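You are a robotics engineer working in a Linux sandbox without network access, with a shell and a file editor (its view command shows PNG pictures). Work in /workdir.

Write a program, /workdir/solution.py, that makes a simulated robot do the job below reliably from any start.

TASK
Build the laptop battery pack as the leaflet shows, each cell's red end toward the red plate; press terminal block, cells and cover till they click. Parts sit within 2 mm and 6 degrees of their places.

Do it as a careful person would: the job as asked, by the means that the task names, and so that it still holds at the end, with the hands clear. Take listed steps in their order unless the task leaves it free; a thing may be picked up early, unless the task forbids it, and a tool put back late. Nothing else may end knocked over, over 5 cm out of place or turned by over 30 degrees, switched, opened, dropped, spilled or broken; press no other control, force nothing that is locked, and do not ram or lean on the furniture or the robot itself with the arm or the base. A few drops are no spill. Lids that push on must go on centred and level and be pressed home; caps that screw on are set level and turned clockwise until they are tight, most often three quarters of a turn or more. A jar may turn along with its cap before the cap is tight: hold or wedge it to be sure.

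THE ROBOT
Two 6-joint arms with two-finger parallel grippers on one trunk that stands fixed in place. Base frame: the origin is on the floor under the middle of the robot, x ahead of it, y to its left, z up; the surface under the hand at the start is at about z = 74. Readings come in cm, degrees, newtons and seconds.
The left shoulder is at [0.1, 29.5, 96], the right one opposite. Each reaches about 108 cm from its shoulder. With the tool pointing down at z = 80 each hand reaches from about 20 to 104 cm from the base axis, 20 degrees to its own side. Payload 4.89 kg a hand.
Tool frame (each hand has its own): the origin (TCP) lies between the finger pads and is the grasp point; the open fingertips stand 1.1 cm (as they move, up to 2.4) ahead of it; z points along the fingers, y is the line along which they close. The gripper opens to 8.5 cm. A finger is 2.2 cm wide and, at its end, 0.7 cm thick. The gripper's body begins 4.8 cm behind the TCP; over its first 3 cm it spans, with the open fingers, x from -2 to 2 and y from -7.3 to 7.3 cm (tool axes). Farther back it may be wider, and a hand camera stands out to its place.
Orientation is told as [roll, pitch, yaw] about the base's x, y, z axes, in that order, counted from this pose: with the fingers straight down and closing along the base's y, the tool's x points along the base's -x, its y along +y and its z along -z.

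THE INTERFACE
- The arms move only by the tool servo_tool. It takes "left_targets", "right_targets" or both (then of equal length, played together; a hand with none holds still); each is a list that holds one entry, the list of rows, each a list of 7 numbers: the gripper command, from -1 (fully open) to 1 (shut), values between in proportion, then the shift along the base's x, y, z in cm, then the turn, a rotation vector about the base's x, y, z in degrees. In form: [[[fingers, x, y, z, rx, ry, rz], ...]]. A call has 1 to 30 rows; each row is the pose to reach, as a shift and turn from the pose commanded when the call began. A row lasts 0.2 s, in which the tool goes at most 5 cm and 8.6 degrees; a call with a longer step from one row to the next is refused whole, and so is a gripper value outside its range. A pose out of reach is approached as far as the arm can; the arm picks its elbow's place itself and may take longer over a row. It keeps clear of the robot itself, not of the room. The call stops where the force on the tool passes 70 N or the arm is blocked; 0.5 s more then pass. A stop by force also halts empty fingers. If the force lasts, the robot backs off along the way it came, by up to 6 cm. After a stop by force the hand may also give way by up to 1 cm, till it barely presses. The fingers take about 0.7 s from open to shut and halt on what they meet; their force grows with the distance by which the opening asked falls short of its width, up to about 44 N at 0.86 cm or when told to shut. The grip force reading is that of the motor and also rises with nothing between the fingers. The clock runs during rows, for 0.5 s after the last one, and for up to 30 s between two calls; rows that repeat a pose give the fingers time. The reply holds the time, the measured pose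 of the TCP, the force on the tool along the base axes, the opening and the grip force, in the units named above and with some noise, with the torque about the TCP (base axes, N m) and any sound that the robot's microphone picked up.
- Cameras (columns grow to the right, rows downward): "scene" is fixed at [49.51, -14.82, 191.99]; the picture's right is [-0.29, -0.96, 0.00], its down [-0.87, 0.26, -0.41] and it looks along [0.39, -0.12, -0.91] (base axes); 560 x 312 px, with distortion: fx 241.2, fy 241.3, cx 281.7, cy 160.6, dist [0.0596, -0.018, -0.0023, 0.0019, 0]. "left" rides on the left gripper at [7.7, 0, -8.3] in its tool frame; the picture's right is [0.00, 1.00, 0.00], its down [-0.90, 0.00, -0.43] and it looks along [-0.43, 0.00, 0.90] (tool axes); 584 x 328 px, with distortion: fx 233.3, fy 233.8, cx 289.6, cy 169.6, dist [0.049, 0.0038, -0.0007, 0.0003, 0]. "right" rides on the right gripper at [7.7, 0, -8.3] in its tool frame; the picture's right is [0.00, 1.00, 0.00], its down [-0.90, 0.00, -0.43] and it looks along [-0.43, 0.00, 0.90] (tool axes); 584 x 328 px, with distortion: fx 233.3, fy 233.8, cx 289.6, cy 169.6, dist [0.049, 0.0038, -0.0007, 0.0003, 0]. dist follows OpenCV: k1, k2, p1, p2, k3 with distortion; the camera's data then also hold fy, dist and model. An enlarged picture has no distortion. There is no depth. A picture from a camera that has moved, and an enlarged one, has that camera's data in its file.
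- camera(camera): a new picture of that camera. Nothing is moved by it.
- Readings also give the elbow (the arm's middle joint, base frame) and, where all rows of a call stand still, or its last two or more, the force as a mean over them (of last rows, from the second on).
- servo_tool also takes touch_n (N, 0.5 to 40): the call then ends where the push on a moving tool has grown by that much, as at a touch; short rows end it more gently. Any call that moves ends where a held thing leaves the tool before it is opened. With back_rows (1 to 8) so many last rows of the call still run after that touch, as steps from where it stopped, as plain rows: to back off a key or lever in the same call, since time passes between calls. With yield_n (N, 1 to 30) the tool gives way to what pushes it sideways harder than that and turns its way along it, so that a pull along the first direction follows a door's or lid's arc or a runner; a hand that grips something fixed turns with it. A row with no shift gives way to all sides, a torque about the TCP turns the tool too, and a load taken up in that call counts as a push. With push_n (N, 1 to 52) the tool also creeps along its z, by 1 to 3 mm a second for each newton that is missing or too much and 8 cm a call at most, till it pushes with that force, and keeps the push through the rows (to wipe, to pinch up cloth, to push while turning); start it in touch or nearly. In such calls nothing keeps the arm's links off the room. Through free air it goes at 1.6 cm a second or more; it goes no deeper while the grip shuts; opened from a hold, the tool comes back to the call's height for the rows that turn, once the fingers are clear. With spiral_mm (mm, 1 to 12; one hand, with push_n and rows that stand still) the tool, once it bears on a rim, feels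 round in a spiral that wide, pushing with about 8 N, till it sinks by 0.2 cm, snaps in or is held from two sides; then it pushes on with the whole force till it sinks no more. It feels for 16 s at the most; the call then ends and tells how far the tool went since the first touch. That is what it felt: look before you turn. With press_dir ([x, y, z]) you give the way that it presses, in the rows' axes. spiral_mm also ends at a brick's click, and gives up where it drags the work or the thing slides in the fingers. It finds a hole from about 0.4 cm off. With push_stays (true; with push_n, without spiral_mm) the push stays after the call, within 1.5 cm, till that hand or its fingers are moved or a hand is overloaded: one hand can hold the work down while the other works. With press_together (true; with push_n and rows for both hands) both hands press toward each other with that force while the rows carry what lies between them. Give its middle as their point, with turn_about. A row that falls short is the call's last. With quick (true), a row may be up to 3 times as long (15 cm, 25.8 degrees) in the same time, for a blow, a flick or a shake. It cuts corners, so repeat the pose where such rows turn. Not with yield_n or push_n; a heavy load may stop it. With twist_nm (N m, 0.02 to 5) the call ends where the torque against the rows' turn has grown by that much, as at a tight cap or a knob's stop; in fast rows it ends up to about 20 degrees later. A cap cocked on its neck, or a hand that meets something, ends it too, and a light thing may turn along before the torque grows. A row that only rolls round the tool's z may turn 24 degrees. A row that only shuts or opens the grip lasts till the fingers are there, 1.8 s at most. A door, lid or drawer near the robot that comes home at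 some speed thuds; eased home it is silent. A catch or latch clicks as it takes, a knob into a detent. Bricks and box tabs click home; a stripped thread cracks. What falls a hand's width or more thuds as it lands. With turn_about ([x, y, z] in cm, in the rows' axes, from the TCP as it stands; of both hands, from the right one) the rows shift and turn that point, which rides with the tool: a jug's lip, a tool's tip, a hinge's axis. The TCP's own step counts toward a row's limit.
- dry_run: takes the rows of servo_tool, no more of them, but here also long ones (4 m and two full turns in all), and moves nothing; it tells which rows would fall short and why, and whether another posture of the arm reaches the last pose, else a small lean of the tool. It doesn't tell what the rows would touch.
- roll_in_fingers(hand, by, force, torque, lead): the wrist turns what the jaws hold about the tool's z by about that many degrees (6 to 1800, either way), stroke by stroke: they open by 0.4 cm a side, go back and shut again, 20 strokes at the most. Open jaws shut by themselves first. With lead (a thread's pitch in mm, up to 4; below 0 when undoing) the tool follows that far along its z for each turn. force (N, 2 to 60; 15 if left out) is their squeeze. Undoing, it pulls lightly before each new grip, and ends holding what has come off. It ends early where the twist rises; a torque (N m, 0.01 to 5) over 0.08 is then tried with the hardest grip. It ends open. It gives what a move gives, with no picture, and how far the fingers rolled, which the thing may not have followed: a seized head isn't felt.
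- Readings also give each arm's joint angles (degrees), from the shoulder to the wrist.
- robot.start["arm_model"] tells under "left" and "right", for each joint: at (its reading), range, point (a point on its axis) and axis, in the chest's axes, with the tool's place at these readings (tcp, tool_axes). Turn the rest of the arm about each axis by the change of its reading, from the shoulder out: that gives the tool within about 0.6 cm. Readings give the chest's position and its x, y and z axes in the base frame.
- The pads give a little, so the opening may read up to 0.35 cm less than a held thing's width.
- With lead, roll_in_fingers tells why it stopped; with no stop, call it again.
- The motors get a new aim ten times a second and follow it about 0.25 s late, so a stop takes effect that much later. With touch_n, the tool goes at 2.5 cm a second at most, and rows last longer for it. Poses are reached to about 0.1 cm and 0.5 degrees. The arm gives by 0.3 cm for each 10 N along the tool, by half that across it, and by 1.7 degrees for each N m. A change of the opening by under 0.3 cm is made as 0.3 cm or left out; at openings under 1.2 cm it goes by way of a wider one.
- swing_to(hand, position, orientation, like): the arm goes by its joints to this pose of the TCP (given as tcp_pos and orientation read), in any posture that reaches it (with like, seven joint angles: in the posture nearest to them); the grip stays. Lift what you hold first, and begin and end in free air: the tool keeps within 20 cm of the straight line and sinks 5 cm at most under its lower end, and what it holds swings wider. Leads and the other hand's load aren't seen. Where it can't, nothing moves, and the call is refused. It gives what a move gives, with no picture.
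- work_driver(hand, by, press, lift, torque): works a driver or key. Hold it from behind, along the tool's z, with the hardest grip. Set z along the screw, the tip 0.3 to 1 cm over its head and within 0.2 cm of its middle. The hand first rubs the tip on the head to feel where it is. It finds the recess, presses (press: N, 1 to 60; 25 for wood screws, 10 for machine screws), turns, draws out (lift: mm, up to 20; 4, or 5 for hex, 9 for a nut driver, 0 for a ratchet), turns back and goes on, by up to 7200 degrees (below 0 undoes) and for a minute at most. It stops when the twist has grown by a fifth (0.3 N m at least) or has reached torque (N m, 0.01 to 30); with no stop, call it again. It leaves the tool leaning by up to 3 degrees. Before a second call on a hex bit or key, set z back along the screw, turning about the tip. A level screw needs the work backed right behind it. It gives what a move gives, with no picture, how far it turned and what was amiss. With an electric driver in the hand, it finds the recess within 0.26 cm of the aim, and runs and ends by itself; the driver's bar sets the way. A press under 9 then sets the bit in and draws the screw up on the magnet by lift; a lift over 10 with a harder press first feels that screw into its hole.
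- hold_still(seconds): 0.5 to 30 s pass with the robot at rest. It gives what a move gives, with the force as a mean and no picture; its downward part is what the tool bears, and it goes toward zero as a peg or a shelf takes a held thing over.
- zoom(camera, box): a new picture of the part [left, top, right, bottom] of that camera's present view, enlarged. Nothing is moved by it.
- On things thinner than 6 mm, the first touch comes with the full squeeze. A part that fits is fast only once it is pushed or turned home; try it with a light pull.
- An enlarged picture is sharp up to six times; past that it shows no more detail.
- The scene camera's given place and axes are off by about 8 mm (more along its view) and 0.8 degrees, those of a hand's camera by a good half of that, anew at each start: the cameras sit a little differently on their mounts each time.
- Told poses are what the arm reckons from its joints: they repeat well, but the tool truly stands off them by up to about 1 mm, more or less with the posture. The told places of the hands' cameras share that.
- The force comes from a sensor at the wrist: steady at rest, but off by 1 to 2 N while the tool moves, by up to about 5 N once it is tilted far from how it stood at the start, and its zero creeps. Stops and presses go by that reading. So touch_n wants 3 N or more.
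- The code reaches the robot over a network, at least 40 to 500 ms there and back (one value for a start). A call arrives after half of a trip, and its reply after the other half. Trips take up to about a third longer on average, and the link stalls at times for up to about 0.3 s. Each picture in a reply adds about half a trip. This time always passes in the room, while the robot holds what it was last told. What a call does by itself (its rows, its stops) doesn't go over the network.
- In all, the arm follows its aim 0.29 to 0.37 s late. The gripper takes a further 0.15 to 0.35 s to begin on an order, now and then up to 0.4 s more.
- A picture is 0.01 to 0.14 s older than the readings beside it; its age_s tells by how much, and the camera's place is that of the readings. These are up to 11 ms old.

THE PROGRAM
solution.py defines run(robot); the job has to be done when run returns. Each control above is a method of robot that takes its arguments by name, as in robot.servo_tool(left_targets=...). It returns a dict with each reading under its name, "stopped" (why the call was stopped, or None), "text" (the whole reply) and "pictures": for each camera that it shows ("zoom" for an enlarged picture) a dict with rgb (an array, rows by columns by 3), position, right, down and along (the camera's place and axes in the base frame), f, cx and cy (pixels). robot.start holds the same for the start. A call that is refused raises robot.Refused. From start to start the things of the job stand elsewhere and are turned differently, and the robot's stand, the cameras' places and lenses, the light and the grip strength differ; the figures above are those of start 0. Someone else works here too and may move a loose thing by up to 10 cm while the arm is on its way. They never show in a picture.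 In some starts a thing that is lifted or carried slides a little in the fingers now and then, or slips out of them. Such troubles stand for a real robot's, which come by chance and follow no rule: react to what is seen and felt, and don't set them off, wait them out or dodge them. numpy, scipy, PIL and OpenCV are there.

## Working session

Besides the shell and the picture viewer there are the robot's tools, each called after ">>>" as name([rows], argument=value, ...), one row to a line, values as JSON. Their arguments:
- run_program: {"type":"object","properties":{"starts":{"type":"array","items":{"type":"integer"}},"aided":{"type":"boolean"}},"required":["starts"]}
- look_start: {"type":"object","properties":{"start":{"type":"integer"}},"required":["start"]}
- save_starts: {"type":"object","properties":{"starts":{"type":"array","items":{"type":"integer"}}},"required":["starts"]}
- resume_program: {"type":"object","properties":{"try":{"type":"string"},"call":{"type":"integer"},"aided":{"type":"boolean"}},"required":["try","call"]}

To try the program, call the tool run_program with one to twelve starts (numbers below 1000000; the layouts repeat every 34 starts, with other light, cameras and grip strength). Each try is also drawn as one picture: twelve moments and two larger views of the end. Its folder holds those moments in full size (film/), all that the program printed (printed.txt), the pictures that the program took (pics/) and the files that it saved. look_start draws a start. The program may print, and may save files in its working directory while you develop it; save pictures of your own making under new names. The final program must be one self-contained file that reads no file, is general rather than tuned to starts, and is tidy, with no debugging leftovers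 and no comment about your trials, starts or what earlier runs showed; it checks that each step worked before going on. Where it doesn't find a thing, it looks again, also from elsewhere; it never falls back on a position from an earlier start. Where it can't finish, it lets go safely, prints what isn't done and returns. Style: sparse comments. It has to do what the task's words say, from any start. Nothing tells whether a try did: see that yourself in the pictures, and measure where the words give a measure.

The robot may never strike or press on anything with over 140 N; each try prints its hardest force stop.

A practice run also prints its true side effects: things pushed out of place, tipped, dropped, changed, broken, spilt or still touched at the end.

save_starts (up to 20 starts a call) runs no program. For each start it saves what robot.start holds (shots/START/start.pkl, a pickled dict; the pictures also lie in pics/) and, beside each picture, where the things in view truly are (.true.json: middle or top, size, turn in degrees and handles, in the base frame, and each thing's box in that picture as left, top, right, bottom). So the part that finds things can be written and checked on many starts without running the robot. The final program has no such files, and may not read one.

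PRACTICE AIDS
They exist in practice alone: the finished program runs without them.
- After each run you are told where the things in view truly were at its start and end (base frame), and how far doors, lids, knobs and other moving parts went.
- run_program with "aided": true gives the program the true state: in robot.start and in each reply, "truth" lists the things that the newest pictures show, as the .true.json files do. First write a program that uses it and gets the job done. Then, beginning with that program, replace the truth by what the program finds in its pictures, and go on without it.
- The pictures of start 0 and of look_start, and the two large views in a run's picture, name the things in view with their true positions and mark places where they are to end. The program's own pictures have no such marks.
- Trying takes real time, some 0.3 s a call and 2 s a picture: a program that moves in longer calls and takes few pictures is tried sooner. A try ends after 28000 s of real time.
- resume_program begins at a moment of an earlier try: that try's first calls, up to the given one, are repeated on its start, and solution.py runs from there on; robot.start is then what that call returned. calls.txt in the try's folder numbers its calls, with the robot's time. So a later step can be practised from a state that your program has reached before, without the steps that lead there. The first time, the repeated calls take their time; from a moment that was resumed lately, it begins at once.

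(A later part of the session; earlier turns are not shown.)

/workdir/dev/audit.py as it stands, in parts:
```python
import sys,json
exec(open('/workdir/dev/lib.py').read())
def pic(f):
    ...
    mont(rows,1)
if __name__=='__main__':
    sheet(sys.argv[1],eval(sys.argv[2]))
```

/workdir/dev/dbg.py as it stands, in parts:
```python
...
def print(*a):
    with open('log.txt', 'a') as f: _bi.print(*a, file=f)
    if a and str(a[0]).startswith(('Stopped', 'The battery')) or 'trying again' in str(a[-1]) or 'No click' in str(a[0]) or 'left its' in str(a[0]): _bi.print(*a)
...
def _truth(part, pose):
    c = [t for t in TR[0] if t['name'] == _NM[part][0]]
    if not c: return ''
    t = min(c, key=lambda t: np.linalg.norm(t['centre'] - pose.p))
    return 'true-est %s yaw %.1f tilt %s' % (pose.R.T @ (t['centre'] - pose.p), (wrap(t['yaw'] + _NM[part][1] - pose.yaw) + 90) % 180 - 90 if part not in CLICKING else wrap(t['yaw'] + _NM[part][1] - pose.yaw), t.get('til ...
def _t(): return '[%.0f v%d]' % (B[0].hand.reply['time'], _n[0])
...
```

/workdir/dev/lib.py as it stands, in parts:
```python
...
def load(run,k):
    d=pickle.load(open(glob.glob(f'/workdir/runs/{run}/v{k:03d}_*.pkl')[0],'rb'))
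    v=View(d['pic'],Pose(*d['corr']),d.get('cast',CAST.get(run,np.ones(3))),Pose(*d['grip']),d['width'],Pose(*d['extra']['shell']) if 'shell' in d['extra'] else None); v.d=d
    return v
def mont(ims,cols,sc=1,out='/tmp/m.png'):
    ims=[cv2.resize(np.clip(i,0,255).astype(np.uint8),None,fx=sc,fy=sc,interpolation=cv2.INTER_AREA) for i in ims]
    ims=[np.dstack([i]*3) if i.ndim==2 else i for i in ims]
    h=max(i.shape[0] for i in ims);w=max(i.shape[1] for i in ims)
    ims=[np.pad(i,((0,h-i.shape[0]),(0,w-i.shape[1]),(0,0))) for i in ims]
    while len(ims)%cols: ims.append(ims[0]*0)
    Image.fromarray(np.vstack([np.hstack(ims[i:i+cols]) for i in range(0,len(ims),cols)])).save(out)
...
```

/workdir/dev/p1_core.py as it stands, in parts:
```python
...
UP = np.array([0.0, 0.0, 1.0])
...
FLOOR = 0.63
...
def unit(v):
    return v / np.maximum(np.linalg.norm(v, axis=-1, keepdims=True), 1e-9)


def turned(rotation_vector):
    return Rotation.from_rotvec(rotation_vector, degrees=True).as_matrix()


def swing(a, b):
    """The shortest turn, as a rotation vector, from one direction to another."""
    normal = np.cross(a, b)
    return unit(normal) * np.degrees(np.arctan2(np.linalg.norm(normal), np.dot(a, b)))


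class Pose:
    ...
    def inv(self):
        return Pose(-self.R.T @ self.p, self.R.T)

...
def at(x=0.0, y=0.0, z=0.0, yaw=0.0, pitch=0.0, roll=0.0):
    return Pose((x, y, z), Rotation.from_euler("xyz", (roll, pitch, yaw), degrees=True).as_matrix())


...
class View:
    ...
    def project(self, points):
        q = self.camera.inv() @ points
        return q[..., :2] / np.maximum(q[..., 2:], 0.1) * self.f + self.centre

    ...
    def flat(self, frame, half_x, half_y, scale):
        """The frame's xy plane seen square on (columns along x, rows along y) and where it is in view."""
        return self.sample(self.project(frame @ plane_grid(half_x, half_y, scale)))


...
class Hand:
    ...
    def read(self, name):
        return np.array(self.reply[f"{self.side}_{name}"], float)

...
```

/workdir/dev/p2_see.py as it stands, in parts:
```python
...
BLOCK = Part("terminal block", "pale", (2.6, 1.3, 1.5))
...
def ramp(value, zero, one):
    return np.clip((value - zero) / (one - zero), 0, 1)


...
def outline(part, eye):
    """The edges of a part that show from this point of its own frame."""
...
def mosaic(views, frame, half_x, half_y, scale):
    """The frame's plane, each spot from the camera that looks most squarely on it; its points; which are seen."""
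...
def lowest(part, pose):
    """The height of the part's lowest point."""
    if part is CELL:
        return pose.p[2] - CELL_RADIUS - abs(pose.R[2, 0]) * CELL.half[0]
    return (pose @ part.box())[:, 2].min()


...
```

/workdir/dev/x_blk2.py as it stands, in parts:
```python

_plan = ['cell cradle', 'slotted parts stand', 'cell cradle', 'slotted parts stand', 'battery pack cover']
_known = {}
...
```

```bash
cd /workdir && for s in 245 170 148 287 362 434; do echo "== $s"; awk '/===== 5/{p=1} p' runs/045_start$s/log.txt | grep -E "DROP|rec[0-9]|hold|NOT|trying|aside" | sed 's/  */ /g; s/true-est//; s/ tilt None//; s/slotted parts //; s/\.0 / /g' | cut -c1-120; done
```

```text
== 245
[235 v44] rec1 (12.47 -20.80 0.06 | 0.3 -0.2 -62.8) 1.17  [-0.02 -0.05 -0.12] yaw -0.2 tilt 0
[246 v45] rec2 (12.45 -20.79 0.09 | 0 -0.2 -62.7) 1.17  [-0. -0.03 -0.15] yaw -0.3 tilt 0
[246 v45] hold (-0.00 0.00 2.66 | 0 0 -90.0) open 4.00 fit yaw 117
[272 v49] ! DROP on cell cradle [57.9, -47.1, 74.6] 32 90 rank 0 0.89
[280 v50] rec1 (25.11 -19.12 -0.04 | -89.6 0.2 -147.7) 1.15  [ 0.06 0.12 -0.07] yaw -0.2 tilt 90
[282 v51] rec2 (25.08 -19.12 -0.00 | -89.4 0.2 -147.5) 1.13  [ 0.04 0.16 -0.06] yaw -0.5 tilt 90
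[285 v52] rec3 (25.09 -19.13 -0.02 | -89.6 0.1 -147.9) 1.15  [ 0.04 0.14 -0.07] yaw -0 tilt 90
[285 v52] hold (0.00 -2.60 0.00 | -90 0 180.0) open 2.90 aside yaw -58
[306 v52] aside (0.75 -8.50 0.02 | -90 0 -180.0)
[313 v53] rec1 (0.72 -8.62 -0.02 | -89.7 -0 180.0) 1.06  [ 0.01 0.13 -0.01] yaw -179 tilt 90
[315 v54] rec2 (0.71 -8.62 -0.04 | -90 -0 180.0) 1.07  [-0. 0.12 -0.01] yaw -178.9 tilt 90
[321 v55] rec3 (0.71 -8.62 -0.04 | -90.2 -0.1 180.0) 1.03  [-0. 0.12 -0.01] yaw -179 tilt 90
[321 v55] hold (0.00 -2.04 1.60 | 0 55 -90.0) open 4.00 roll yaw -0
[344 v55] aside (-12.00 -13.75 0.12 | -0 0 180.0)
[349 v56] rec1 (-12.00 -13.75 0.07 | 0.3 -0.1 -179.7) 1.09  [-0.01 -0.03 -0.13] yaw -0.3 tilt 0
[353 v57] rec2 (-12.01 -13.74 0.07 | -0.1 0.2 -179.9) 1.15  [-0.02 -0.03 -0.13] yaw -0 tilt 0
[353 v57] hold (0.00 -0.00 2.66 | 0 0 -90.0) open 4.00 fit yaw 0
[375 v61] ! DROP on stand [68.6, -12.5, 75.8] -30 0 rank None 0.49
[383 v62] rec1 (-8.26 -7.57 1.87 | -112.7 -5.4 138.3) 0.66  [0.35 0.21 1.73] yaw 11.7 tilt 0
[386 v63] rec2 (-9.52 -8.43 1.15 | -0 0.3 150.1) 0.95  [ 0.06 0.02 -0.11] yaw -0.1 tilt 0
[392 v64] rec3 (-9.52 -8.43 1.17 | -0 0.1 150.2) 1.00  [ 0.07 0.02 -0.12] yaw -0.1 tilt 0
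[392 v64] hold (-0.00 0.00 2.66 | 0 0 -90.0) open 4.00 fit yaw -30
[414 v68] ! DROP on cell cradle [59.2, -31.5, 74.6] -56 90 rank 0 1.00
[422 v69] rec1 (10.22 -17.93 1.77 | 7.8 71.7 -174.3) 0.75  [ 2.08 -0.18 0.17] yaw -61.7 tilt 90
[424 v70] rec2 (9.48 -17.96 0.62 | 161.6 89.7 81.4) 0.43  [ 0.78 -0.04 -0.16] yaw 42.7 tilt 90
[424 v70] ! NOT RECOGNISED
[427 v71] rec1 (10.22 -17.90 1.75 | 14.6 71.6 -167.4) 0.77  [ 2.05 -0.23 0.18] yaw -68.6 tilt 90
[430 v72] rec2 (9.38 -17.88 0.64 | 58.9 89.5 -112.7) 0.47  [ 0.8 -0.07 -0.05] yaw -123.3 tilt 90
[430 v72] ! NOT RECOGNISED
== 170
[249 v44] rec1 (-25.88 -5.47 0.05 | 0.3 0 157.6) 1.04  [ 0.05 -0.02 -0.05] yaw 0.2 tilt 0
[254 v45] rec2 (-25.89 -5.46 0.07 | -0.1 0 157.4) 1.11  [ 0.04 -0.01 -0.07] yaw 0.5 tilt 0
[254 v45] hold (0.00 0.00 2.66 | 0 0 -90.0) open 4.00 fit yaw -22
[279 v49] ! DROP on cell cradle [69.4, -34.5, 75.8] 177 90 rank None 0.40
[288 v50] rec1 (12.34 -12.79 0.72 | 154.9 -89.8 -157.3) 0.90  [ 0.38 0.16 -0.12] yaw 154.1 tilt 90
[290 v51] rec2 (12.49 -12.62 1.11 | -85.8 -89.2 83.1) 0.94  [-0.01 -0.02 0.03] yaw -86.2 tilt 90
[294 v52] rec3 (12.49 -12.62 1.12 | -16.5 -89.8 13.8) 0.99  [-0.02 -0.02 0.03] yaw -16.9 tilt 90
[294 v52] hold (1.93 0.00 1.97 | 0 -35 180.0) open 2.70 roll yaw 87
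[318 v52] aside (18.75 1.50 0.12 | -0 0 -0.0)
[325 v53] rec1 (18.72 1.50 0.06 | 0.4 -0.1 0.7) 1.18  [-0.02 -0.05 -0.06] yaw -0.8 tilt 0
[330 v54] rec2 (18.71 1.51 0.08 | 0.6 0 0.6) 1.19  [-0.02 -0.05 -0.08] yaw -0.7 tilt 0
[330 v54] hold (0.00 0.00 2.66 | 0 0 90.0) open 4.00 fit yaw 1
[355 v58] ! DROP on stand [74.8, 1.8, 74.6] 68 90 rank 0 0.85
[363 v59] rec1 (-23.75 -7.18 -0.03 | -90.2 0.1 -116.7) 1.18  [ 0. 0.07 -0.08] yaw 4.6 tilt 90
[365 v60] rec2 (-23.75 -7.16 -0.05 | -89.9 0.1 -116.8) 1.18  [ 0.02 0.05 -0.08] yaw 4.7 tilt 90
[371 v61] rec3 (-23.76 -7.17 -0.03 | -89.9 0.3 -116.8) 1.15  [ 0. 0.08 -0.08] yaw 4.6 tilt 90
[371 v61] hold (-0.00 -2.03 1.60 | 0 55 -90.0) open 4.00 roll yaw 64
the terminal block slipped out of the fingers - trying again
[391 v62] rec1 (-24.49 -7.52 2.24 | 11.4 64.6 -167.5) 0.45  [ -4.27 5.07 -15.51] yaw -12.7 tilt 0
[394 v63] rec2 (-24.30 -8.01 2.39 | 118.8 -50.8 141.3) 0.23  [-11.33 12.06 0.98] yaw 38.5 tilt 0
[394 v63] ! NOT RECOGNISED
[400 v64] rec1 (-8.37 -12.15 0.07 | 0.4 -0 179.4) 1.06  [ 0.07 0.03 -0.07] yaw 0.4 tilt 0
[404 v65] rec2 (-8.39 -12.13 0.09 | -0 0.2 179.2) 1.13  [ 0.05 0.05 -0.09] yaw 0.7 tilt 0
[404 v65] hold (0.00 0.00 2.66 | 0 0 -90.0) open 4.00 fit yaw -1
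[429 v69] ! DROP on cell cradle [72.0, -38.3, 75.1] -124 90 rank 0 0.76
[436 v70] rec1 (15.41 -9.96 1.16 | 170.3 -16.1 -150.0) 0.37  [-0.89 -0.59 0.45] yaw -154.1 tilt 90
[440 v71] rec2 (16.29 -10.07 0.47 | 93.9 0.2 91.9) 0.71  [ 0.03 -0.07 -0.01] yaw -36 tilt 90
[448 v72] rec3 (16.31 -10.09 0.47 | 90.6 0.2 91.7) 0.85  [ 0.05 -0.08 -0.04] yaw -35.8 tilt 90
[448 v72] hold (0.00 2.01 1.60 | 0 55 90.0) open 4.00 roll yaw 92
[470 v72] aside (25.75 -2.00 0.12 | 0 0 60.0)
[476 v73] rec1 (25.81 -1.93 0.06 | -0.4 -0.2 61.1) 1.18  [-0.04 0. -0.06] yaw -0.3 tilt 0
[480 v74] rec2 (25.77 -1.94 0.11 | -0.2 -0.4 61.0) 1.16  [-0.01 -0.03 -0.11] yaw -0.2 tilt 0
[480 v74] hold (0.00 0.00 2.66 | 0 0 90.0) open 4.00 fit yaw 61
[507 v78] ! DROP on stand [73.8, -11.8, 75.8] -118 0 rank None 0.39
[514 v79] rec1 (-10.56 -7.72 0.10 | 0 0.1 64.2) 0.80  [-0.27 -0.5 1. ] yaw -2.4 tilt 0
[518 v80] rec2 (-10.27 -8.19 1.25 | -86.9 -1.1 -117.9) 0.86  [-0.03 0.15 0.02] yaw 179.8 tilt 0
[522 v81] rec2 (-10.27 -8.17 1.22 | -86.6 -0.4 -118.0) 0.86  [-0.01 0.13 0.03] yaw 179.9 tilt 0
[522 v81] hold (0.00 -2.01 1.60 | 0 55 -90.0) open 4.00 roll yaw 62
[545 v81] aside (-5.25 -14.25 0.12 | -0 0 180.0)
[550 v82] rec1 (-5.17 -14.27 -0.05 | -90.3 -0.1 0.5) 1.20  [-0.07 0.05 -0.02] yaw -178.7 tilt 90
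[552 v83] rec2 (-5.19 -14.24 -0.01 | -89.9 -0.2 0.7) 1.19  [-0.06 0.09 -0.05] yaw -178.9 tilt 90
[558 v84] rec3 (-5.19 -14.24 -0.01 | -89.7 -0.2 0.6) 1.19  [-0.05 0.09 -0.05] yaw -178.7 tilt 90
[558 v84] hold (-0.00 -2.56 0.00 | 90 -90 0.0) open 4.00 aside yaw 1
[578 v84] aside (-8.25 -14.50 0.02 | -90 0 -30.0)
[582 v85] rec1 (-8.21 -14.46 -0.04 | -90.2 -0 -29.6) 1.07  [-0.02 0.06 -0.03] yaw -93.5 tilt 90
[585 v86] rec2 (-8.20 -14.46 -0.03 | -90 -0 -29.7) 1.08  [-0.02 0.08 -0.04] yaw -93.4 tilt 90
[592 v87] rec3 (-8.21 -14.46 -0.03 | -90.2 -0.1 -29.7) 1.12  [-0.02 0.08 -0.04] yaw -93.4 tilt 90
[592 v87] hold (0.00 -1.71 1.93 | -0 -35 90.0) open 4.00 roll yaw -30
[615 v87] aside (-10.75 -14.50 0.12 | -0 0 -60.0)
[620 v88] rec1 (-10.68 -14.46 0.08 | -0.2 -0.2 -59.4) 1.09  [-0.02 -0.06 -0.08] yaw -0.7 tilt 0
[625 v89] rec2 (-10.68 -14.45 0.09 | 0.1 -0.1 -59.8) 1.15  [-0.01 -0.07 -0.09] yaw -0.3 tilt 0
[625 v89] hold (0.00 0.00 2.66 | 0 0 90.0) open 4.00 fit yaw -60
[651 v93] ! DROP on battery pack cover [90.9, -17.1, 76.0] 99 0 rank 5 0.36
[659 v94] rec1 (-4.19 9.34 0.02 | 90 0.1 -81.0) 0.64  [0.31 1.28 0.76] yaw -0.2 tilt 0
[662 v95] rec2 (-4.24 9.38 -0.05 | -90 -0.2 96.6) 0.59  [-0.38 -1.35 0.69] yaw -177.8 tilt 0
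[662 v95] ! NOT RECOGNISED
[665 v96] rec1 (-3.44 8.24 2.89 | 141 74.5 46.9) 0.52  [ 1.4 -1.74 -0.25] yaw -128.1 tilt 0
[668 v97] rec2 (-5.51 8.41 1.36 | -2.5 -8.1 91.1) 0.49  [ 0.48 -0.62 -0.16] yaw -172.3 tilt 0
[668 v97] ! NOT RECOGNISED
== 148
[227 v44] rec1 (-20.71 1.73 0.07 | -0.2 0.2 -97.6) 0.99  [-0.09 -0.03 -0.05] yaw 0.7 tilt 0
[231 v45] rec2 (-20.71 1.73 0.07 | -0.4 0.3 -97.6) 1.05  [-0.09 -0.03 -0.05] yaw 0.7 tilt 0
[231 v45] hold (0.00 0.00 2.66 | 0 0 -90.0) open 4.00 fit yaw 82
[256 v49] ! DROP on cell cradle [41.1, -31.8, 75.4] -173 99 rank None 0.32
[265 v50] rec1 (9.44 -10.27 1.84 | 121.6 67.8 -43.6) 0.51  [ 1.3 0.24 -0.05] yaw 50.7 tilt 99
[268 v51] rec2 (9.23 -11.71 2.17 | 101.3 -87.7 38.8) 0.47  [-1.41 -1.16 -0.05] yaw -31.7 tilt 99
[268 v51] ! NOT RECOGNISED
[271 v52] rec1 (9.90 -11.04 0.14 | 0.1 -0.1 29.5) 0.65  [0.1 0.2 0.58] yaw -22.4 tilt 99
[274 v53] rec2 (9.97 -11.08 0.21 | -0.1 2.3 31.3) 0.46  [0.05 0.26 0.51] yaw -24.2 tilt 99
[274 v53] ! NOT RECOGNISED
== 287
[230 v44] rec1 (0.37 -14.91 0.05 | -0.5 -0.2 77.6) 1.20  [-0.01 -0.06 -0.06] yaw 0.4 tilt 0
[234 v45] rec2 (0.38 -14.91 0.05 | -0.5 -0.2 77.6) 0.50  [ 7.86 4.23 -0.06] yaw 10.4 tilt 0
[234 v45] ! NOT RECOGNISED
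[239 v46] rec1 (-2.08 -6.31 0.08 | 0.3 -0.2 87.4) 1.03  [-0.02 -0.01 -0.09] yaw 0.6 tilt 0
[244 v47] rec2 (-2.05 -6.35 0.14 | 0.6 -0.4 87.5) 1.09  [ 0.01 0.02 -0.16] yaw 0.5 tilt 0
[244 v47] hold (0.00 0.00 2.66 | 0 0 90.0) open 4.00 fit yaw 87
[267 v51] ! DROP on cell cradle [58.9, -36.9, 75.2] 23 180 rank None 0.36
[275 v52] rec1 (14.99 -13.23 0.19 | -179.8 0 23.0) 1.07  [-0.01 -0.12 -0.29] yaw -180 tilt 180
[277 v53] rec2 (14.83 -13.13 0.50 | 179.7 -0.2 23.0) 0.91  [0.09 0.03 0.02] yaw 180 tilt 180
[284 v54] rec3 (14.83 -13.14 0.52 | 179.7 -0.5 23.0) 0.99  [0.1 0.03 0.03] yaw -180 tilt 180
[284 v54] hold (0.00 -2.01 -1.60 | 180 -55 -90.0) open 4.00 roll yaw 22
[307 v54] aside (-4.50 -6.75 0.02 | -90 0 0.0)
[311 v55] rec1 (-4.52 -6.68 -0.02 | -90.3 0 0.3) 0.99  [0.05 0.09 0.05] yaw -19.3 tilt 90
[313 v56] rec2 (-4.53 -6.69 -0.05 | -89.9 0.1 0.3) 0.99  [0.06 0.07 0.06] yaw -19.3 tilt 90
[319 v57] rec3 (-4.53 -6.68 -0.06 | -90.1 -0 0.1) 1.05  [0.06 0.06 0.05] yaw -19 tilt 90
[319 v57] hold (0.00 -1.74 1.93 | -0 -35 90.0) open 4.00 roll yaw -0
[342 v57] aside (-4.25 -8.75 0.12 | -0 0 -0.0)
[346 v58] rec1 (-4.34 -8.66 0.08 | -0.4 0.1 1.1) 1.06  [ 0.07 0.03 -0.09] yaw -0.1 tilt 0
[350 v59] rec2 (-4.34 -8.66 0.08 | 0 0.2 1.2) 1.12  [ 0.07 0.02 -0.09] yaw -0.2 tilt 0
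[350 v59] hold (0.00 -0.00 2.66 | 0 0 90.0) open 4.00 fit yaw 1
[372 v63] ! DROP on stand [55.6, -6.6, 75.4] 77 69 rank 0 0.61
[384 v64] rec1 (-14.77 -16.33 1.48 | 81.7 -8.9 -90.6) 0.74  [-0.01 -0.87 0.48] yaw -12.4 tilt 69
[387 v65] rec2 (-15.38 -16.42 0.69 | 69.3 2.2 -96.8) 0.90  [ 0.01 0. -0.01] yaw -6.1 tilt 69
[393 v66] rec3 (-15.37 -16.43 0.69 | 69 2.6 -96.6) 0.94  [ 0. -0. -0.01] yaw -6.4 tilt 69
[393 v66] hold (0.00 1.70 1.93 | 0 -35 -90.0) open 4.00 roll yaw 82
[417 v66] aside (-13.50 -7.00 0.12 | 0 0 180.0)
[421 v67] rec1 (-13.59 -6.99 0.08 | 0.3 -0.1 179.8) 1.05  [-0.02 0.05 -0.09] yaw 0.2 tilt 0
[425 v68] rec2 (-13.59 -7.00 0.06 | -0.1 0 180.0) 1.11  [-0.02 0.04 -0.07] yaw 0.1 tilt 0
[425 v68] hold (-0.00 -0.00 2.66 | 0 0 -90.0) open 4.00 fit yaw -0
[448 v72] ! DROP on cell cradle [59.4, -33.2, 75.2] 27 0 rank None 0.36
[455 v73] rec1 (11.53 -12.84 0.01 | -90.1 -0 16.1) 0.64  [-0.23 -0.48 0.29] yaw -169.1 tilt 0
[458 v74] rec2 (11.23 -12.62 0.36 | -0.1 0.2 -153.3) 0.81  [0. 0.01 0.13] yaw 0.3 tilt 0
[462 v75] rec3 (11.15 -12.60 0.50 | 0.5 0.2 -152.9) 0.95  [-0.06 0.06 -0.01] yaw -0.1 tilt 0
[462 v75] hold (0.00 0.00 2.66 | 0 0 -90.0) open 4.00 fit yaw 27
[486 v79] ! DROP on stand [53.6, -7.5, 74.7] 175 180 rank 0 1.05
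[493 v80] rec1 (-14.52 -18.47 0.06 | -179.7 -0.2 174.8) 0.89  [-0.04 0.04 0.08] yaw -179.8 tilt 180
[495 v81] rec2 (-14.52 -18.47 0.06 | -179.9 -0.2 174.8) 0.97  [-0.05 0.04 0.07] yaw -179.7 tilt 180
[501 v82] rec3 (-14.53 -18.47 0.05 | -179.7 -0.1 174.8) 0.98  [-0.05 0.04 0.06] yaw -179.7 tilt 180
[501 v82] hold (0.00 2.01 -1.64 | -180 -55 90.0) open 4.00 roll yaw -5
the terminal block was not gripped - trying again
[512 v83] rec1 (-14.53 -18.45 0.08 | -179.6 -0.1 174.8) 0.90  [-0.06 0.02 0.09] yaw -179.8 tilt 180
[514 v84] rec2 (-14.53 -18.46 0.06 | -179.9 -0.2 174.7) 0.97  [-0.06 0.03 0.07] yaw -179.6 tilt 180
[517 v85] rec3 (-14.53 -18.46 0.06 | 179.9 -0.1 174.5) 0.97  [-0.06 0.04 0.07] yaw -179.5 tilt 180
[517 v85] hold (-1.93 0.00 -1.98 | 180 35 0.0) open 2.70 roll yaw 85
the terminal block was not gripped - trying again
[525 v86] rec1 (-14.51 -18.46 0.08 | -179.7 -0 174.7) 0.86  [-0.04 0.03 0.09] yaw -179.7 tilt 180
[527 v87] rec2 (-14.51 -18.47 0.05 | -180 -0.1 174.5) 0.96  [-0.04 0.04 0.06] yaw -179.5 tilt 180
[530 v88] rec3 (-14.51 -18.46 0.05 | -179.8 -0 174.5) 0.96  [-0.04 0.03 0.06] yaw -179.5 tilt 180
[530 v88] hold (2.52 -0.00 -1.66 | 180 -55 0.0) open 2.70 roll yaw 85
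the terminal block was not gripped - trying again
[538 v89] rec1 (-14.52 -18.44 0.08 | -179.7 -0.2 174.6) 0.92  [-0.05 0.01 0.09] yaw -179.6 tilt 180
[541 v90] rec2 (-14.52 -18.45 0.06 | 180 -0.2 174.5) 0.97  [-0.05 0.02 0.07] yaw -179.4 tilt 180
[548 v91] rec3 (-14.52 -18.45 0.07 | 179.9 -0 174.6) 0.96  [-0.05 0.01 0.08] yaw -179.6 tilt 180
[548 v91] hold (-0.00 -1.70 -1.93 | 180 35 90.0) open 4.00 roll yaw -5
[568 v91] aside (-11.50 -7.50 0.02 | -90 0 180.0)
[573 v92] rec1 (-11.53 -7.48 -0.03 | -89.7 0 178.1) 0.98  [-0.06 0.09 0.05] yaw 79.9 tilt 90
[576 v93] rec2 (-11.54 -7.50 -0.06 | -90 -0.1 178.0) 1.01  [-0.07 0.05 0.03] yaw 80 tilt 90
[581 v94] rec3 (-11.53 -7.50 -0.05 | -90.3 -0.3 178.0) 1.05  [-0.06 0.07 0.03] yaw 80 tilt 90
[581 v94] hold (0.00 -2.05 1.60 | -0 55 -90.0) open 4.00 roll yaw -2
[602 v94] aside (-8.75 -7.00 0.12 | -0 0 180.0)
[607 v95] rec1 (-8.73 -6.98 0.09 | 0.4 -0 179.9) 1.04  [-0.06 0.06 -0.1 ] yaw 0.1 tilt 0
[611 v96] rec2 (-8.74 -6.98 0.07 | -0 0.1 179.9) 1.10  [-0.07 0.05 -0.09] yaw 0.1 tilt 0
[611 v96] hold (0.00 -0.00 2.66 | 0 0 -90.0) open 4.00 fit yaw -0
[634 v100] ! DROP on battery pack cover [81.5, -19.7, 76.0] 21 0 rank 0 0.61
[641 v101] rec1 (-2.33 9.02 0.11 | 180 -0.5 9.3) 0.49  [ 0.13 -0.44 -1.17] yaw -168.2 tilt 0
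[643 v102] rec2 (-2.34 9.45 1.26 | -0.2 -0.2 -158.6) 1.09  [-0.07 0. 0.03] yaw -0.4 tilt 0
[649 v103] rec3 (-2.36 9.45 1.29 | 0.2 0.3 -158.8) 1.08  [-0.09 0.01 0. ] yaw -0.1 tilt 0
[649 v103] hold (0.00 0.00 2.66 | 0 0 -90.0) open 4.00 fit yaw 21
[669 v103] aside (8.75 8.00 0.12 | 0 0 180.0)
== 362
[242 v44] rec1 (-12.12 -17.41 0.07 | -0.3 0.1 -73.9) 1.10  [ 0.01 0.06 -0.09] yaw -0 tilt 0
[247 v45] rec2 (-12.10 -17.39 0.11 | 0 -0.2 -74.0) 1.12  [ 0.02 0.03 -0.12] yaw 0 tilt 0
[247 v45] hold (0.00 0.00 2.66 | 0 0 90.0) open 4.00 fit yaw -74
[272 v49] ! DROP on cell cradle [62.1, -47.9, 75.4] -85 121 rank 0 0.67
[281 v50] rec1 (20.25 -10.65 2.09 | -59.3 62.8 39.2) 0.81  [ 1.71 -0.14 0.28] yaw 55.9 tilt 121
[284 v51] rec2 (20.92 -9.84 0.70 | 144.4 -1 95.5) 0.55  [-0.04 -0.01 0.02] yaw -0.5 tilt 121
[284 v51] ! NOT RECOGNISED
[288 v52] rec1 (20.84 -9.75 0.82 | 146.2 59.1 -32.0) 0.88  [ 0.19 0.08 -0.02] yaw 127 tilt 121
[291 v53] rec2 (20.93 -9.85 0.74 | 119.2 -0 -84.8) 0.82  [ 0.03 -0.06 0.03] yaw 179.9 tilt 121
[294 v54] rec3 (20.93 -9.85 0.75 | 119.5 -0.1 -84.7) 0.86  [ 0.04 -0.06 0.04] yaw 179.8 tilt 121
[294 v54] hold (-0.00 2.60 0.00 | 90 0 180.0) open 2.90 aside yaw 5
[317 v54] aside (20.25 -4.50 0.02 | 90 0 180.0)
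[324 v55] rec1 (20.26 -4.55 -0.01 | 90.3 0 179.9) 1.04  [ 0.03 -0.1 -0.03] yaw -0.9 tilt 90
[326 v56] rec2 (20.27 -4.56 -0.04 | 89.9 0.1 179.9) 0.97  [ 0.04 -0.08 -0.02] yaw -0.9 tilt 90
[332 v57] rec3 (20.26 -4.56 -0.04 | 90 0.3 -180.0) 1.02  [ 0.03 -0.08 -0.02] yaw -1 tilt 90
[332 v57] hold (-0.00 1.73 1.93 | 0 -35 -90.0) open 4.00 roll yaw -0
[355 v57] aside (8.50 7.75 0.12 | 0 0 180.0)
[360 v58] rec1 (8.57 7.78 0.07 | -0.4 0 179.4) 1.04  [ 0.05 -0.03 -0.09] yaw 0.6 tilt 0
[364 v59] rec2 (8.57 7.80 0.06 | -0.7 0.1 179.4) 1.12  [ 0.05 -0.01 -0.08] yaw 0.6 tilt 0
[364 v59] hold (0.00 0.00 2.66 | 0 0 -90.0) open 4.00 fit yaw -1
[389 v63] ! DROP on stand [68.3, -10.8, 74.7] -179 180 rank 0 1.13
[397 v64] rec1 (-16.19 -3.72 0.05 | -179.7 0.2 -179.4) 0.98  [-0.02 0.01 0.07] yaw -179.5 tilt 180
[399 v65] rec2 (-16.18 -3.71 0.06 | -179.7 0.2 -179.2) 1.08  [-0.01 0.01 0.08] yaw -179.7 tilt 180
[405 v66] rec3 (-16.18 -3.72 0.05 | -179.7 0.3 -179.2) 1.08  [-0.01 0.01 0.07] yaw -179.7 tilt 180
[405 v66] hold (-0.00 -1.70 -1.95 | 180 35 90.0) open 4.00 roll yaw 1
[428 v66] aside (-16.75 0.25 0.02 | -90 0 150.0)
[434 v67] rec1 (-16.71 0.22 -0.05 | -89.8 0.1 150.6) 1.09  [ 0. 0.07 -0.08] yaw -113.5 tilt 90
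[436 v68] rec2 (-16.68 0.24 -0.00 | -90 -0 150.5) 1.06  [ 0.02 0.12 -0.05] yaw -113.4 tilt 90
[442 v69] rec3 (-16.70 0.24 -0.01 | -89.9 0.1 150.2) 1.09  [ 0.01 0.11 -0.05] yaw -113.2 tilt 90
[442 v69] hold (0.00 -2.01 1.60 | 0 55 -90.0) open 4.00 roll yaw -30
[466 v69] aside (-18.00 2.50 0.12 | -0 0 120.0)
[472 v70] rec1 (-18.05 2.50 0.07 | 0.3 -0.1 119.5) 1.07  [-0.04 -0.06 -0.09] yaw 0.6 tilt 0
[477 v71] rec2 (-18.03 2.51 0.10 | -0.1 0.1 119.4) 1.14  [-0.04 -0.04 -0.11] yaw 0.7 tilt 0
[477 v71] hold (-0.00 0.00 2.66 | 0 0 -90.0) open 4.00 fit yaw -61
[503 v75] ! DROP on cell cradle [59.3, -43.2, 75.2] -77 0 rank None 0.55
[509 v76] rec1 (16.39 -12.49 0.15 | -0.1 -0.2 103.9) 0.90  [-0.15 0.2 0.33] yaw -0.9 tilt 0
[513 v77] rec2 (16.32 -12.63 0.41 | -0.1 -0.1 103.5) 0.94  [-0.03 0.1 0.07] yaw -0.4 tilt 0
[513 v77] hold (0.00 0.00 2.66 | 0 0 -90.0) open 4.00 fit yaw -77
[539 v81] ! DROP on stand [64.7, -13.1, 75.4] 85 119 rank None 0.35
[546 v82] rec1 (-13.64 -7.25 1.12 | 66.1 11.4 -99.8) 0.62  [ 0.18 -0.46 0.03] yaw 4.8 tilt 119
[549 v83] rec2 (-14.71 -7.47 2.33 | 161.6 10.6 -93.6) 0.42  [ 0.08 -1.3 1.31] yaw -1.4 tilt 119
[549 v83] ! NOT RECOGNISED
[552 v84] rec1 (-13.00 -7.76 2.20 | 160.6 -24.9 81.7) 0.67  [-0.35 -1.38 1.12] yaw -176.6 tilt 119
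[555 v85] rec2 (-12.90 -7.88 2.46 | 156.7 -24.1 83.7) 0.47  [-0.3 -1.66 1.26] yaw -178.7 tilt 119
[555 v85] ! NOT RECOGNISED
== 434
[253 v44] rec1 (-0.67 -18.54 0.06 | 0.4 0.1 -157.4) 1.17  [-0.01 -0.09 -0.1 ] yaw 0.5 tilt 0
[258 v45] rec2 (-0.64 -18.55 0.02 | 0.6 -0.1 -157.4) 1.18  [ 0.01 -0.11 -0.06] yaw 0.5 tilt 0
[258 v45] hold (-0.00 0.00 2.66 | 0 0 90.0) open 4.00 fit yaw -158
the terminal block slipped out of the fingers - trying again
[274 v46] rec1 (-0.70 -18.46 0.12 | 0 0 -156.9) -1.00  [-11.38 -2.23 0.34] yaw -16 tilt 0
[274 v46] ! NOT RECOGNISED
[276 v47] rec1 (8.86 -11.90 0.60 | -3.2 -1.6 -173.0) 0.92  [-0.03 0.05 -0.14] yaw 0.1 tilt 0
[279 v48] rec2 (8.93 -11.97 0.54 | 2.4 -0.3 -172.5) 0.83  [ 0.03 -0.04 -0.08] yaw -0.4 tilt 0
[284 v49] rec3 (8.93 -11.94 0.54 | -0.1 0.3 -172.1) 0.95  [ 0.03 -0.01 -0.08] yaw -0.8 tilt 0
[284 v49] hold (0.00 0.00 2.66 | 0 0 -90.0) open 4.00 fit yaw 8
[310 v53] ! DROP on stand [54.5, -15.1, 75.8] -20 0 rank None 0.51
[318 v54] rec1 (-11.87 -12.59 1.04 | 0.4 0.3 159.7) 0.96  [-0.05 -0.04 0.02] yaw 0.4 tilt 0
[321 v55] rec2 (-11.81 -12.54 1.16 | -0 -0 159.2) 0.98  [-0.02 0.03 -0.1 ] yaw 0.8 tilt 0
[327 v56] rec3 (-11.80 -12.53 1.17 | -0.1 0 159.5) 1.04  [-0.01 0.04 -0.11] yaw 0.6 tilt 0
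[327 v56] hold (0.00 0.00 2.66 | 0 0 -90.0) open 4.00 fit yaw -21
[352 v60] ! DROP on cell cradle [54.2, -36.6, 75.2] -23 0 rank None 0.39
[361 v61] rec1 (9.09 -12.72 0.38 | -0.1 0.3 157.7) 0.76  [-0.61 -0.11 0.08] yaw -0.7 tilt 0
[364 v62] rec2 (9.73 -12.89 0.54 | 2.4 0.2 156.8) 0.94  [ 0.05 -0.04 -0.08] yaw 0.3 tilt 0
[370 v63] rec3 (9.74 -12.88 0.54 | 0.6 0.2 157.0) 1.05  [ 0.06 -0.02 -0.08] yaw 0.1 tilt 0
[370 v63] hold (-0.00 -0.00 2.66 | 0 0 -90.0) open 4.00 fit yaw -23
[396 v67] ! DROP on stand [49.3, -14.4, 74.6] -74 90 rank 0 0.76
[402 v68] rec1 (-11.19 -18.16 2.77 | -133 72.8 139.5) 0.83  [ 3.15 -0.62 0.18] yaw -33.5 tilt 90
[406 v69] rec2 (-11.19 -18.16 2.77 | -131.2 72.4 141.5) 0.56  [ 3.16 -0.58 0.17] yaw -35.5 tilt 90
[406 v69] ! NOT RECOGNISED
[410 v70] rec1 (-10.79 -18.11 3.28 | 62.6 71.1 154.6) 0.85  [ 3.78 0.63 -0.15] yaw -48.5 tilt 90
[413 v71] rec2 (-10.73 -18.12 3.37 | 64.1 70.1 156.1) 0.50  [ 3.9 0.59 -0.15] yaw -50.1 tilt 90
[413 v71] ! NOT RECOGNISED
```

```bash
cd /workdir && cat > dev/blk_data.py <<'E'
exec(open('/workdir/dev/lib.py').read())
import re
def cases(run):
    out=[]
    for d in sorted(glob.glob(f'/workdir/runs/{run}_start*')):
        R=d.split('/')[-1]; L=open(d+'/log.txt').read().split('\n')
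        surv=[int(re.search(r' v(\d+)\]',l).group(1)) for l in L if ' survey ' in l]
        for l in L:
            if 'DROP' in l:
                n=int(re.search(r' v(\d+)\]',l).group(1)); c=np.array(eval(re.search(r'(\[[-\d., ]+\]) ',l[12:]).group(1)))
                prev=max(s for s in surv if s<n)
                out.append(dict(run=R,n=n,prev=prev,c=c,line=l))
    return out
def close_views(c):
    vs=[]
    for k in (1,2):
        f=glob.glob(f"/workdir/runs/{c['run']}/v{c['n']+k:03d}_examine.pkl")
        if not f: break
        vs.append(load(c['run'],c['n']+k))
    return vs
def crop(v,P,r=3.2,size=160):
    uv=v.project(P); s=v.f/np.linalg.norm(P-v.camera.p); k=int(r*s)
    return cv2.resize(cv2.getRectSubPix(np.clip(v.rgb,0,255).astype(np.uint8),(2*k,2*k),tuple(map(float,uv))),(size,size),interpolation=cv2.INTER_CUBIC)
if __name__=='__main__':
    T=[]
    for i,c in enumerate(cases('045')):
        if c['c'][2]<74.9 and c['run'][-3:] not in('245','434'): continue
        S=[load(c['run'],k) for k in range(c['n']-3,c['n']+1)]; sh=Pose(*S[0].d['extra']['shell'])
        m=mosaic(S,at(*c['c'][:2],c['c'][2]+.7,-90),3.2,3.2,25)[0][::-1][:160,:160].astype(np.uint8).copy()
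        cv2.putText(m,f"{i} {c['run'][-3:]}",(2,14),0,.5,(255,0,0),2)
        vs=close_views(c); T+= [m]+[crop(v,c['c']) for v in vs]+[m*0]*(2-len(vs))
    mont(T,9)
E
python3 dev/blk_data.py
```

```text
(no output)
```

View /tmp/m.png

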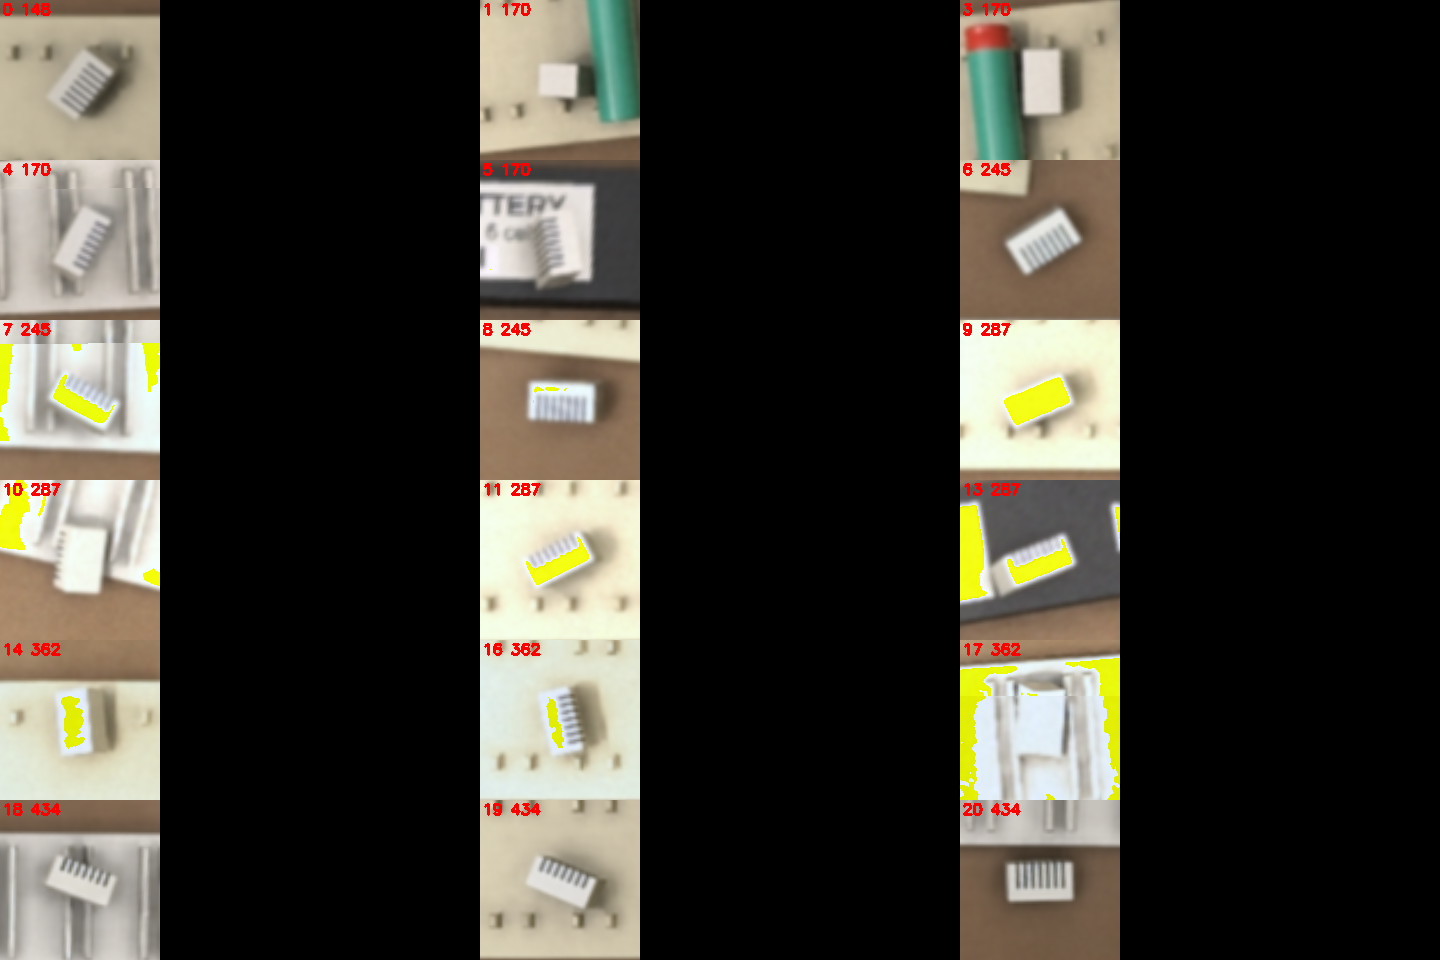

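```bash
cd /workdir && ls runs/045_start148/*.pkl | tail -8; sed -i 's/_examine.pkl/_*.pkl/; s/m=mosaic(S,at(\*c\[.c.\]\[:2\],c\[.c.\]\[2\]+.7,-90),3.2,3.2,25)\[0\]/m=mosaic(S,at(*c["c"][:2],c["c"][2]+.7,-90),3.2,3.2,25)[0].clip(0,255)/' dev/blk_data.py && python3 dev/blk_data.py
```

```text
runs/045_start148/v046__zz.pkl
runs/045_start148/v047__zz.pkl
runs/045_start148/v048__zz.pkl
runs/045_start148/v049__zz.pkl
runs/045_start148/v050__zz.pkl
runs/045_start148/v051__zz.pkl
runs/045_start148/v052__zz.pkl
runs/045_start148/v053__zz.pkl
```

View /tmp/m.png

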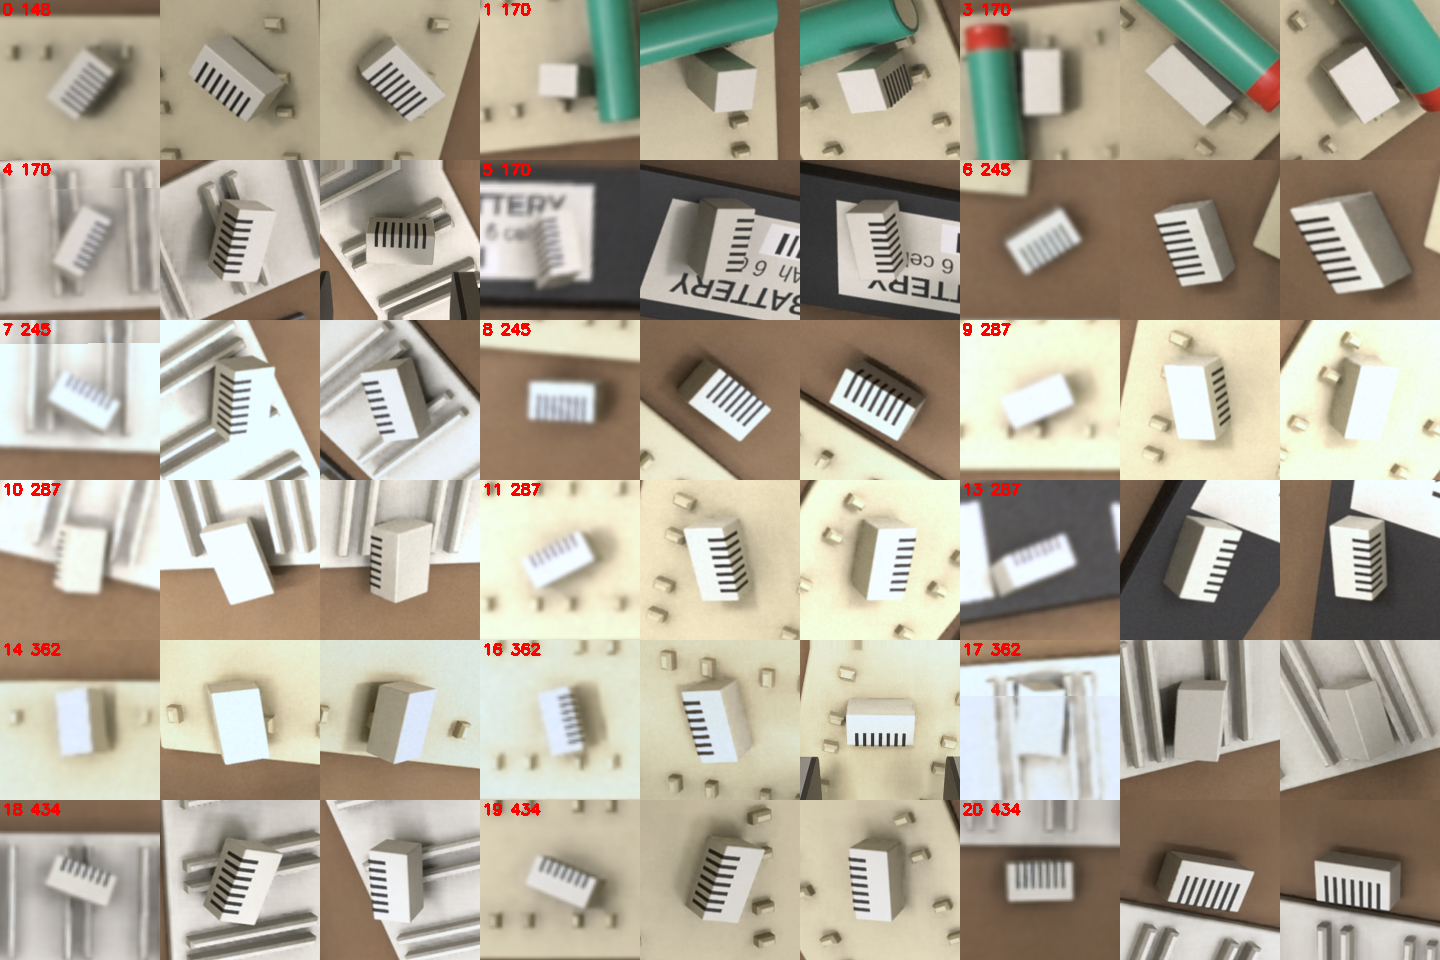

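```bash
cd /workdir && cat /tmp/e.py; cat > dev/t_blk.py <<'E'
exec(open('/workdir/dev/blk_data.py').read().split("if __name__")[0])
import time,sys
def edge_layers(view, frame, half, scale):
    rgb, seen = view.flat(frame, half, half, scale)
    shade = cv2.GaussianBlur(np.log(rgb + 6), (0, 0), 0.6)
    dy, dx = np.gradient(shade, axis=(0, 1))
    slopes = np.array([np.abs(dx * np.cos(a) + dy * np.sin(a)).max(2) for a in np.radians(np.arange(0, 180, 15))], np.float32)
    clear = ramp(np.roll(slopes, 6, 0) - K1 * slopes, 0, K2) * seen
    return np.array([cv2.GaussianBlur(cv2.dilate(np.float32(layer), np.ones((3, 3))), (0, 0), 0.8) for layer in clear])
K1,K2=2.5,0.03
def search_block(views, rough, bench_z, count=6):
    half, scale = 5.0, 16
    middle = np.array([*rough.p[:2], bench_z + 1.5])
    shifts = np.array(list(product(*[np.arange(-1.2, 1.21, 0.16)] * 2, np.arange(-0.85, 0.9, 0.16))))
    frames = [Pose(middle, turned(swing(UP, unit(view.camera.p - middle)))) for view in views]
    layers = [edge_layers(view, frame, half, scale) for view, frame in zip(views, frames)]
    n = layers[0].shape[1]
    offsets = [np.round((shifts @ frame.R)[:, :2] * scale).astype(int) @ (1, n) for frame in frames]
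    found = []
    ways = [(p, r) for p in (0, -18, 18) for r in range(0, 180, 15)] + [(90, 0)]
    for yaw, (pitch, roll) in product(range(0, 180, 10), ways):
        pose, score = at(*middle, yaw, pitch, roll), 0.0
        for view, frame, layer, offset in zip(views, frames, layers, offsets):
            edges = outline(BLOCK, pose.inv() @ view.camera.p)
            points, tangents = (np.concatenate([e[k] for e in edges]) for k in (2, 3))
            q, t = frame.inv() @ (pose @ points), tangents @ pose.R.T @ frame.R
            xy = q[:, :2] / (1 - q[:, 2:] / np.linalg.norm(view.camera.p - middle))
            way = np.round(np.degrees(np.arctan2(t[:, 1], t[:, 0])) / 15).astype(int) % 12
            index = np.round((xy + half) * scale).astype(int) @ (1, n) + way * n * n
            score = score + layer.ravel()[index[:, None] + offset].mean(0)
        score = score * (lowest(BLOCK, pose) + shifts[:, 2] > bench_z - 0.15)
        found.append((score.max() / len(views), Pose(middle + shifts[score.argmax()], pose.R)))
    found.sort(key=lambda f: -f[0])
    return found[:count]
if __name__=='__main__':
    rng=np.random.default_rng(1)
    for i,c in enumerate(cases('045')):
        vs=close_views(c); sh=Pose(*vs[0].d['extra']['shell'])
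        rough=at(*(c['c'][:2]+rng.uniform(-.7,.7,2)),75,0)
        t=time.time(); F=search_block(vs,rough,sh.p[2]-FLOOR)
        print(i,c['run'][-3:],'%.1fs'%(time.time()-t),' '.join('%.2f/%.1f'%(s,np.linalg.norm(p.p-c['c'])) for s,p in F), F[0][1].__repr__().split('|')[1], c['line'].split(']')[2][:9])
E
python3 dev/t_blk.py; nproc
```

```text
def sub(f, a, b):
    s = open(f).read(); assert s.count(a) == 1, (f, s.count(a), a[:60]); open(f, 'w').write(s.replace(a, b))
P1, P2, P3 = '/workdir/dev/p1_core.py', '/workdir/dev/p2_see.py', '/workdir/dev/p3_work.py'
0 148 1.7s 0.81/0.1 0.80/0.1 0.80/0.2 0.77/0.2 0.75/0.3 0.74/0.3  75.0 0.0 140.0)  -173.0 9
1 170 1.8s 0.91/0.2 0.86/0.1 0.84/0.1 0.80/0.1 0.77/0.2 0.76/0.2  -90.0 90.0 0.0)  177.0 90
2 170 2.3s 0.89/0.1 0.87/0.1 0.83/0.1 0.83/0.1 0.82/0.3 0.82/0.3  90.0 0.0 150.0)  68.0 90 
3 170 2.0s 0.83/0.2 0.82/0.2 0.81/0.2 0.79/0.2 0.79/0.1 0.79/0.1  75.0 0.0 0.0)  -124.0 9
4 170 1.9s 0.89/0.1 0.83/0.4 0.82/0.4 0.80/0.6 0.78/0.6 0.77/0.6  0.0 0.0 150.0)  -118.0 0
5 170 2.0s 0.86/0.1 0.84/0.2 0.83/0.1 0.80/1.1 0.77/0.1 0.76/1.3  0.0 0.0 10.0)  99.0 0 r
6 245 1.6s 0.94/0.3 0.91/0.5 0.90/0.2 0.90/0.5 0.88/0.3 0.87/0.3  90.0 0.0 120.0)  32.0 90 
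7 245 1.5s 0.86/0.2 0.86/0.3 0.81/0.2 0.76/0.2 0.76/0.1 0.74/0.2  0.0 0.0 60.0)  -30.0 0 
8 245 2.1s 0.95/0.2 0.88/0.2 0.86/0.2 0.83/0.5 0.79/0.2 0.79/0.3  90.0 0.0 90.0)  -56.0 90
9 287 2.2s 0.89/0.1 0.88/0.1 0.80/0.1 0.79/0.2 0.78/0.3 0.77/0.2  0.0 0.0 110.0)  23.0 180
10 287 2.1s 0.89/0.1 0.84/0.2 0.84/0.2 0.83/0.1 0.80/0.1 0.80/0.1  60.0 0.0 170.0)  77.0 69 
11 287 2.2s 0.86/0.2 0.83/0.2 0.80/0.2 0.78/0.1 0.74/0.2 0.72/0.2  0.0 0.0 120.0)  27.0 0 r
12 287 2.3s 0.85/0.1 0.82/0.1 0.81/0.1 0.81/0.2 0.80/0.6 0.80/0.4  0.0 0.0 80.0)  175.0 18
13 287 2.2s 0.94/0.1 0.93/0.2 0.87/0.1 0.82/0.1 0.81/0.1 0.80/0.1  0.0 0.0 110.0)  21.0 0 r
14 362 2.0s 0.86/0.1 0.86/0.1 0.86/0.1 0.84/0.2 0.82/0.2 0.80/0.1  150.0 0.0 10.0)  -85.0 12
15 362 2.2s 0.95/0.2 0.93/0.2 0.86/0.2 0.84/0.1 0.83/0.3 0.82/0.1  0.0 0.0 90.0)  -179.0 1
16 362 1.9s 0.90/0.2 0.87/0.2 0.85/0.2 0.85/0.5 0.84/0.4 0.84/0.2  0.0 0.0 10.0)  -77.0 0 
17 362 1.6s 0.87/0.2 0.84/0.2 0.82/0.1 0.80/0.3 0.80/0.2 0.79/0.2  120.0 0.0 0.0)  85.0 119
18 434 2.0s 0.87/0.3 0.82/0.3 0.74/0.5 0.73/0.3 0.73/0.3 0.73/0.6  0.0 0.0 70.0)  -20.0 0 
19 434 1.8s 0.85/0.2 0.84/0.2 0.81/0.2 0.79/0.2 0.77/0.1 0.77/0.1  0.0 0.0 70.0)  -23.0 0 
20 434 1.6s 0.90/0.2 0.87/0.7 0.87/0.5 0.86/0.8 0.86/0.2 0.85/0.5  90.0 0.0 90.0)  -74.0 90
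2<sys>:0: UserWarning: Gimbal lock detected. Setting third angle to zero since it is not possible to uniquely determine all angles.
```

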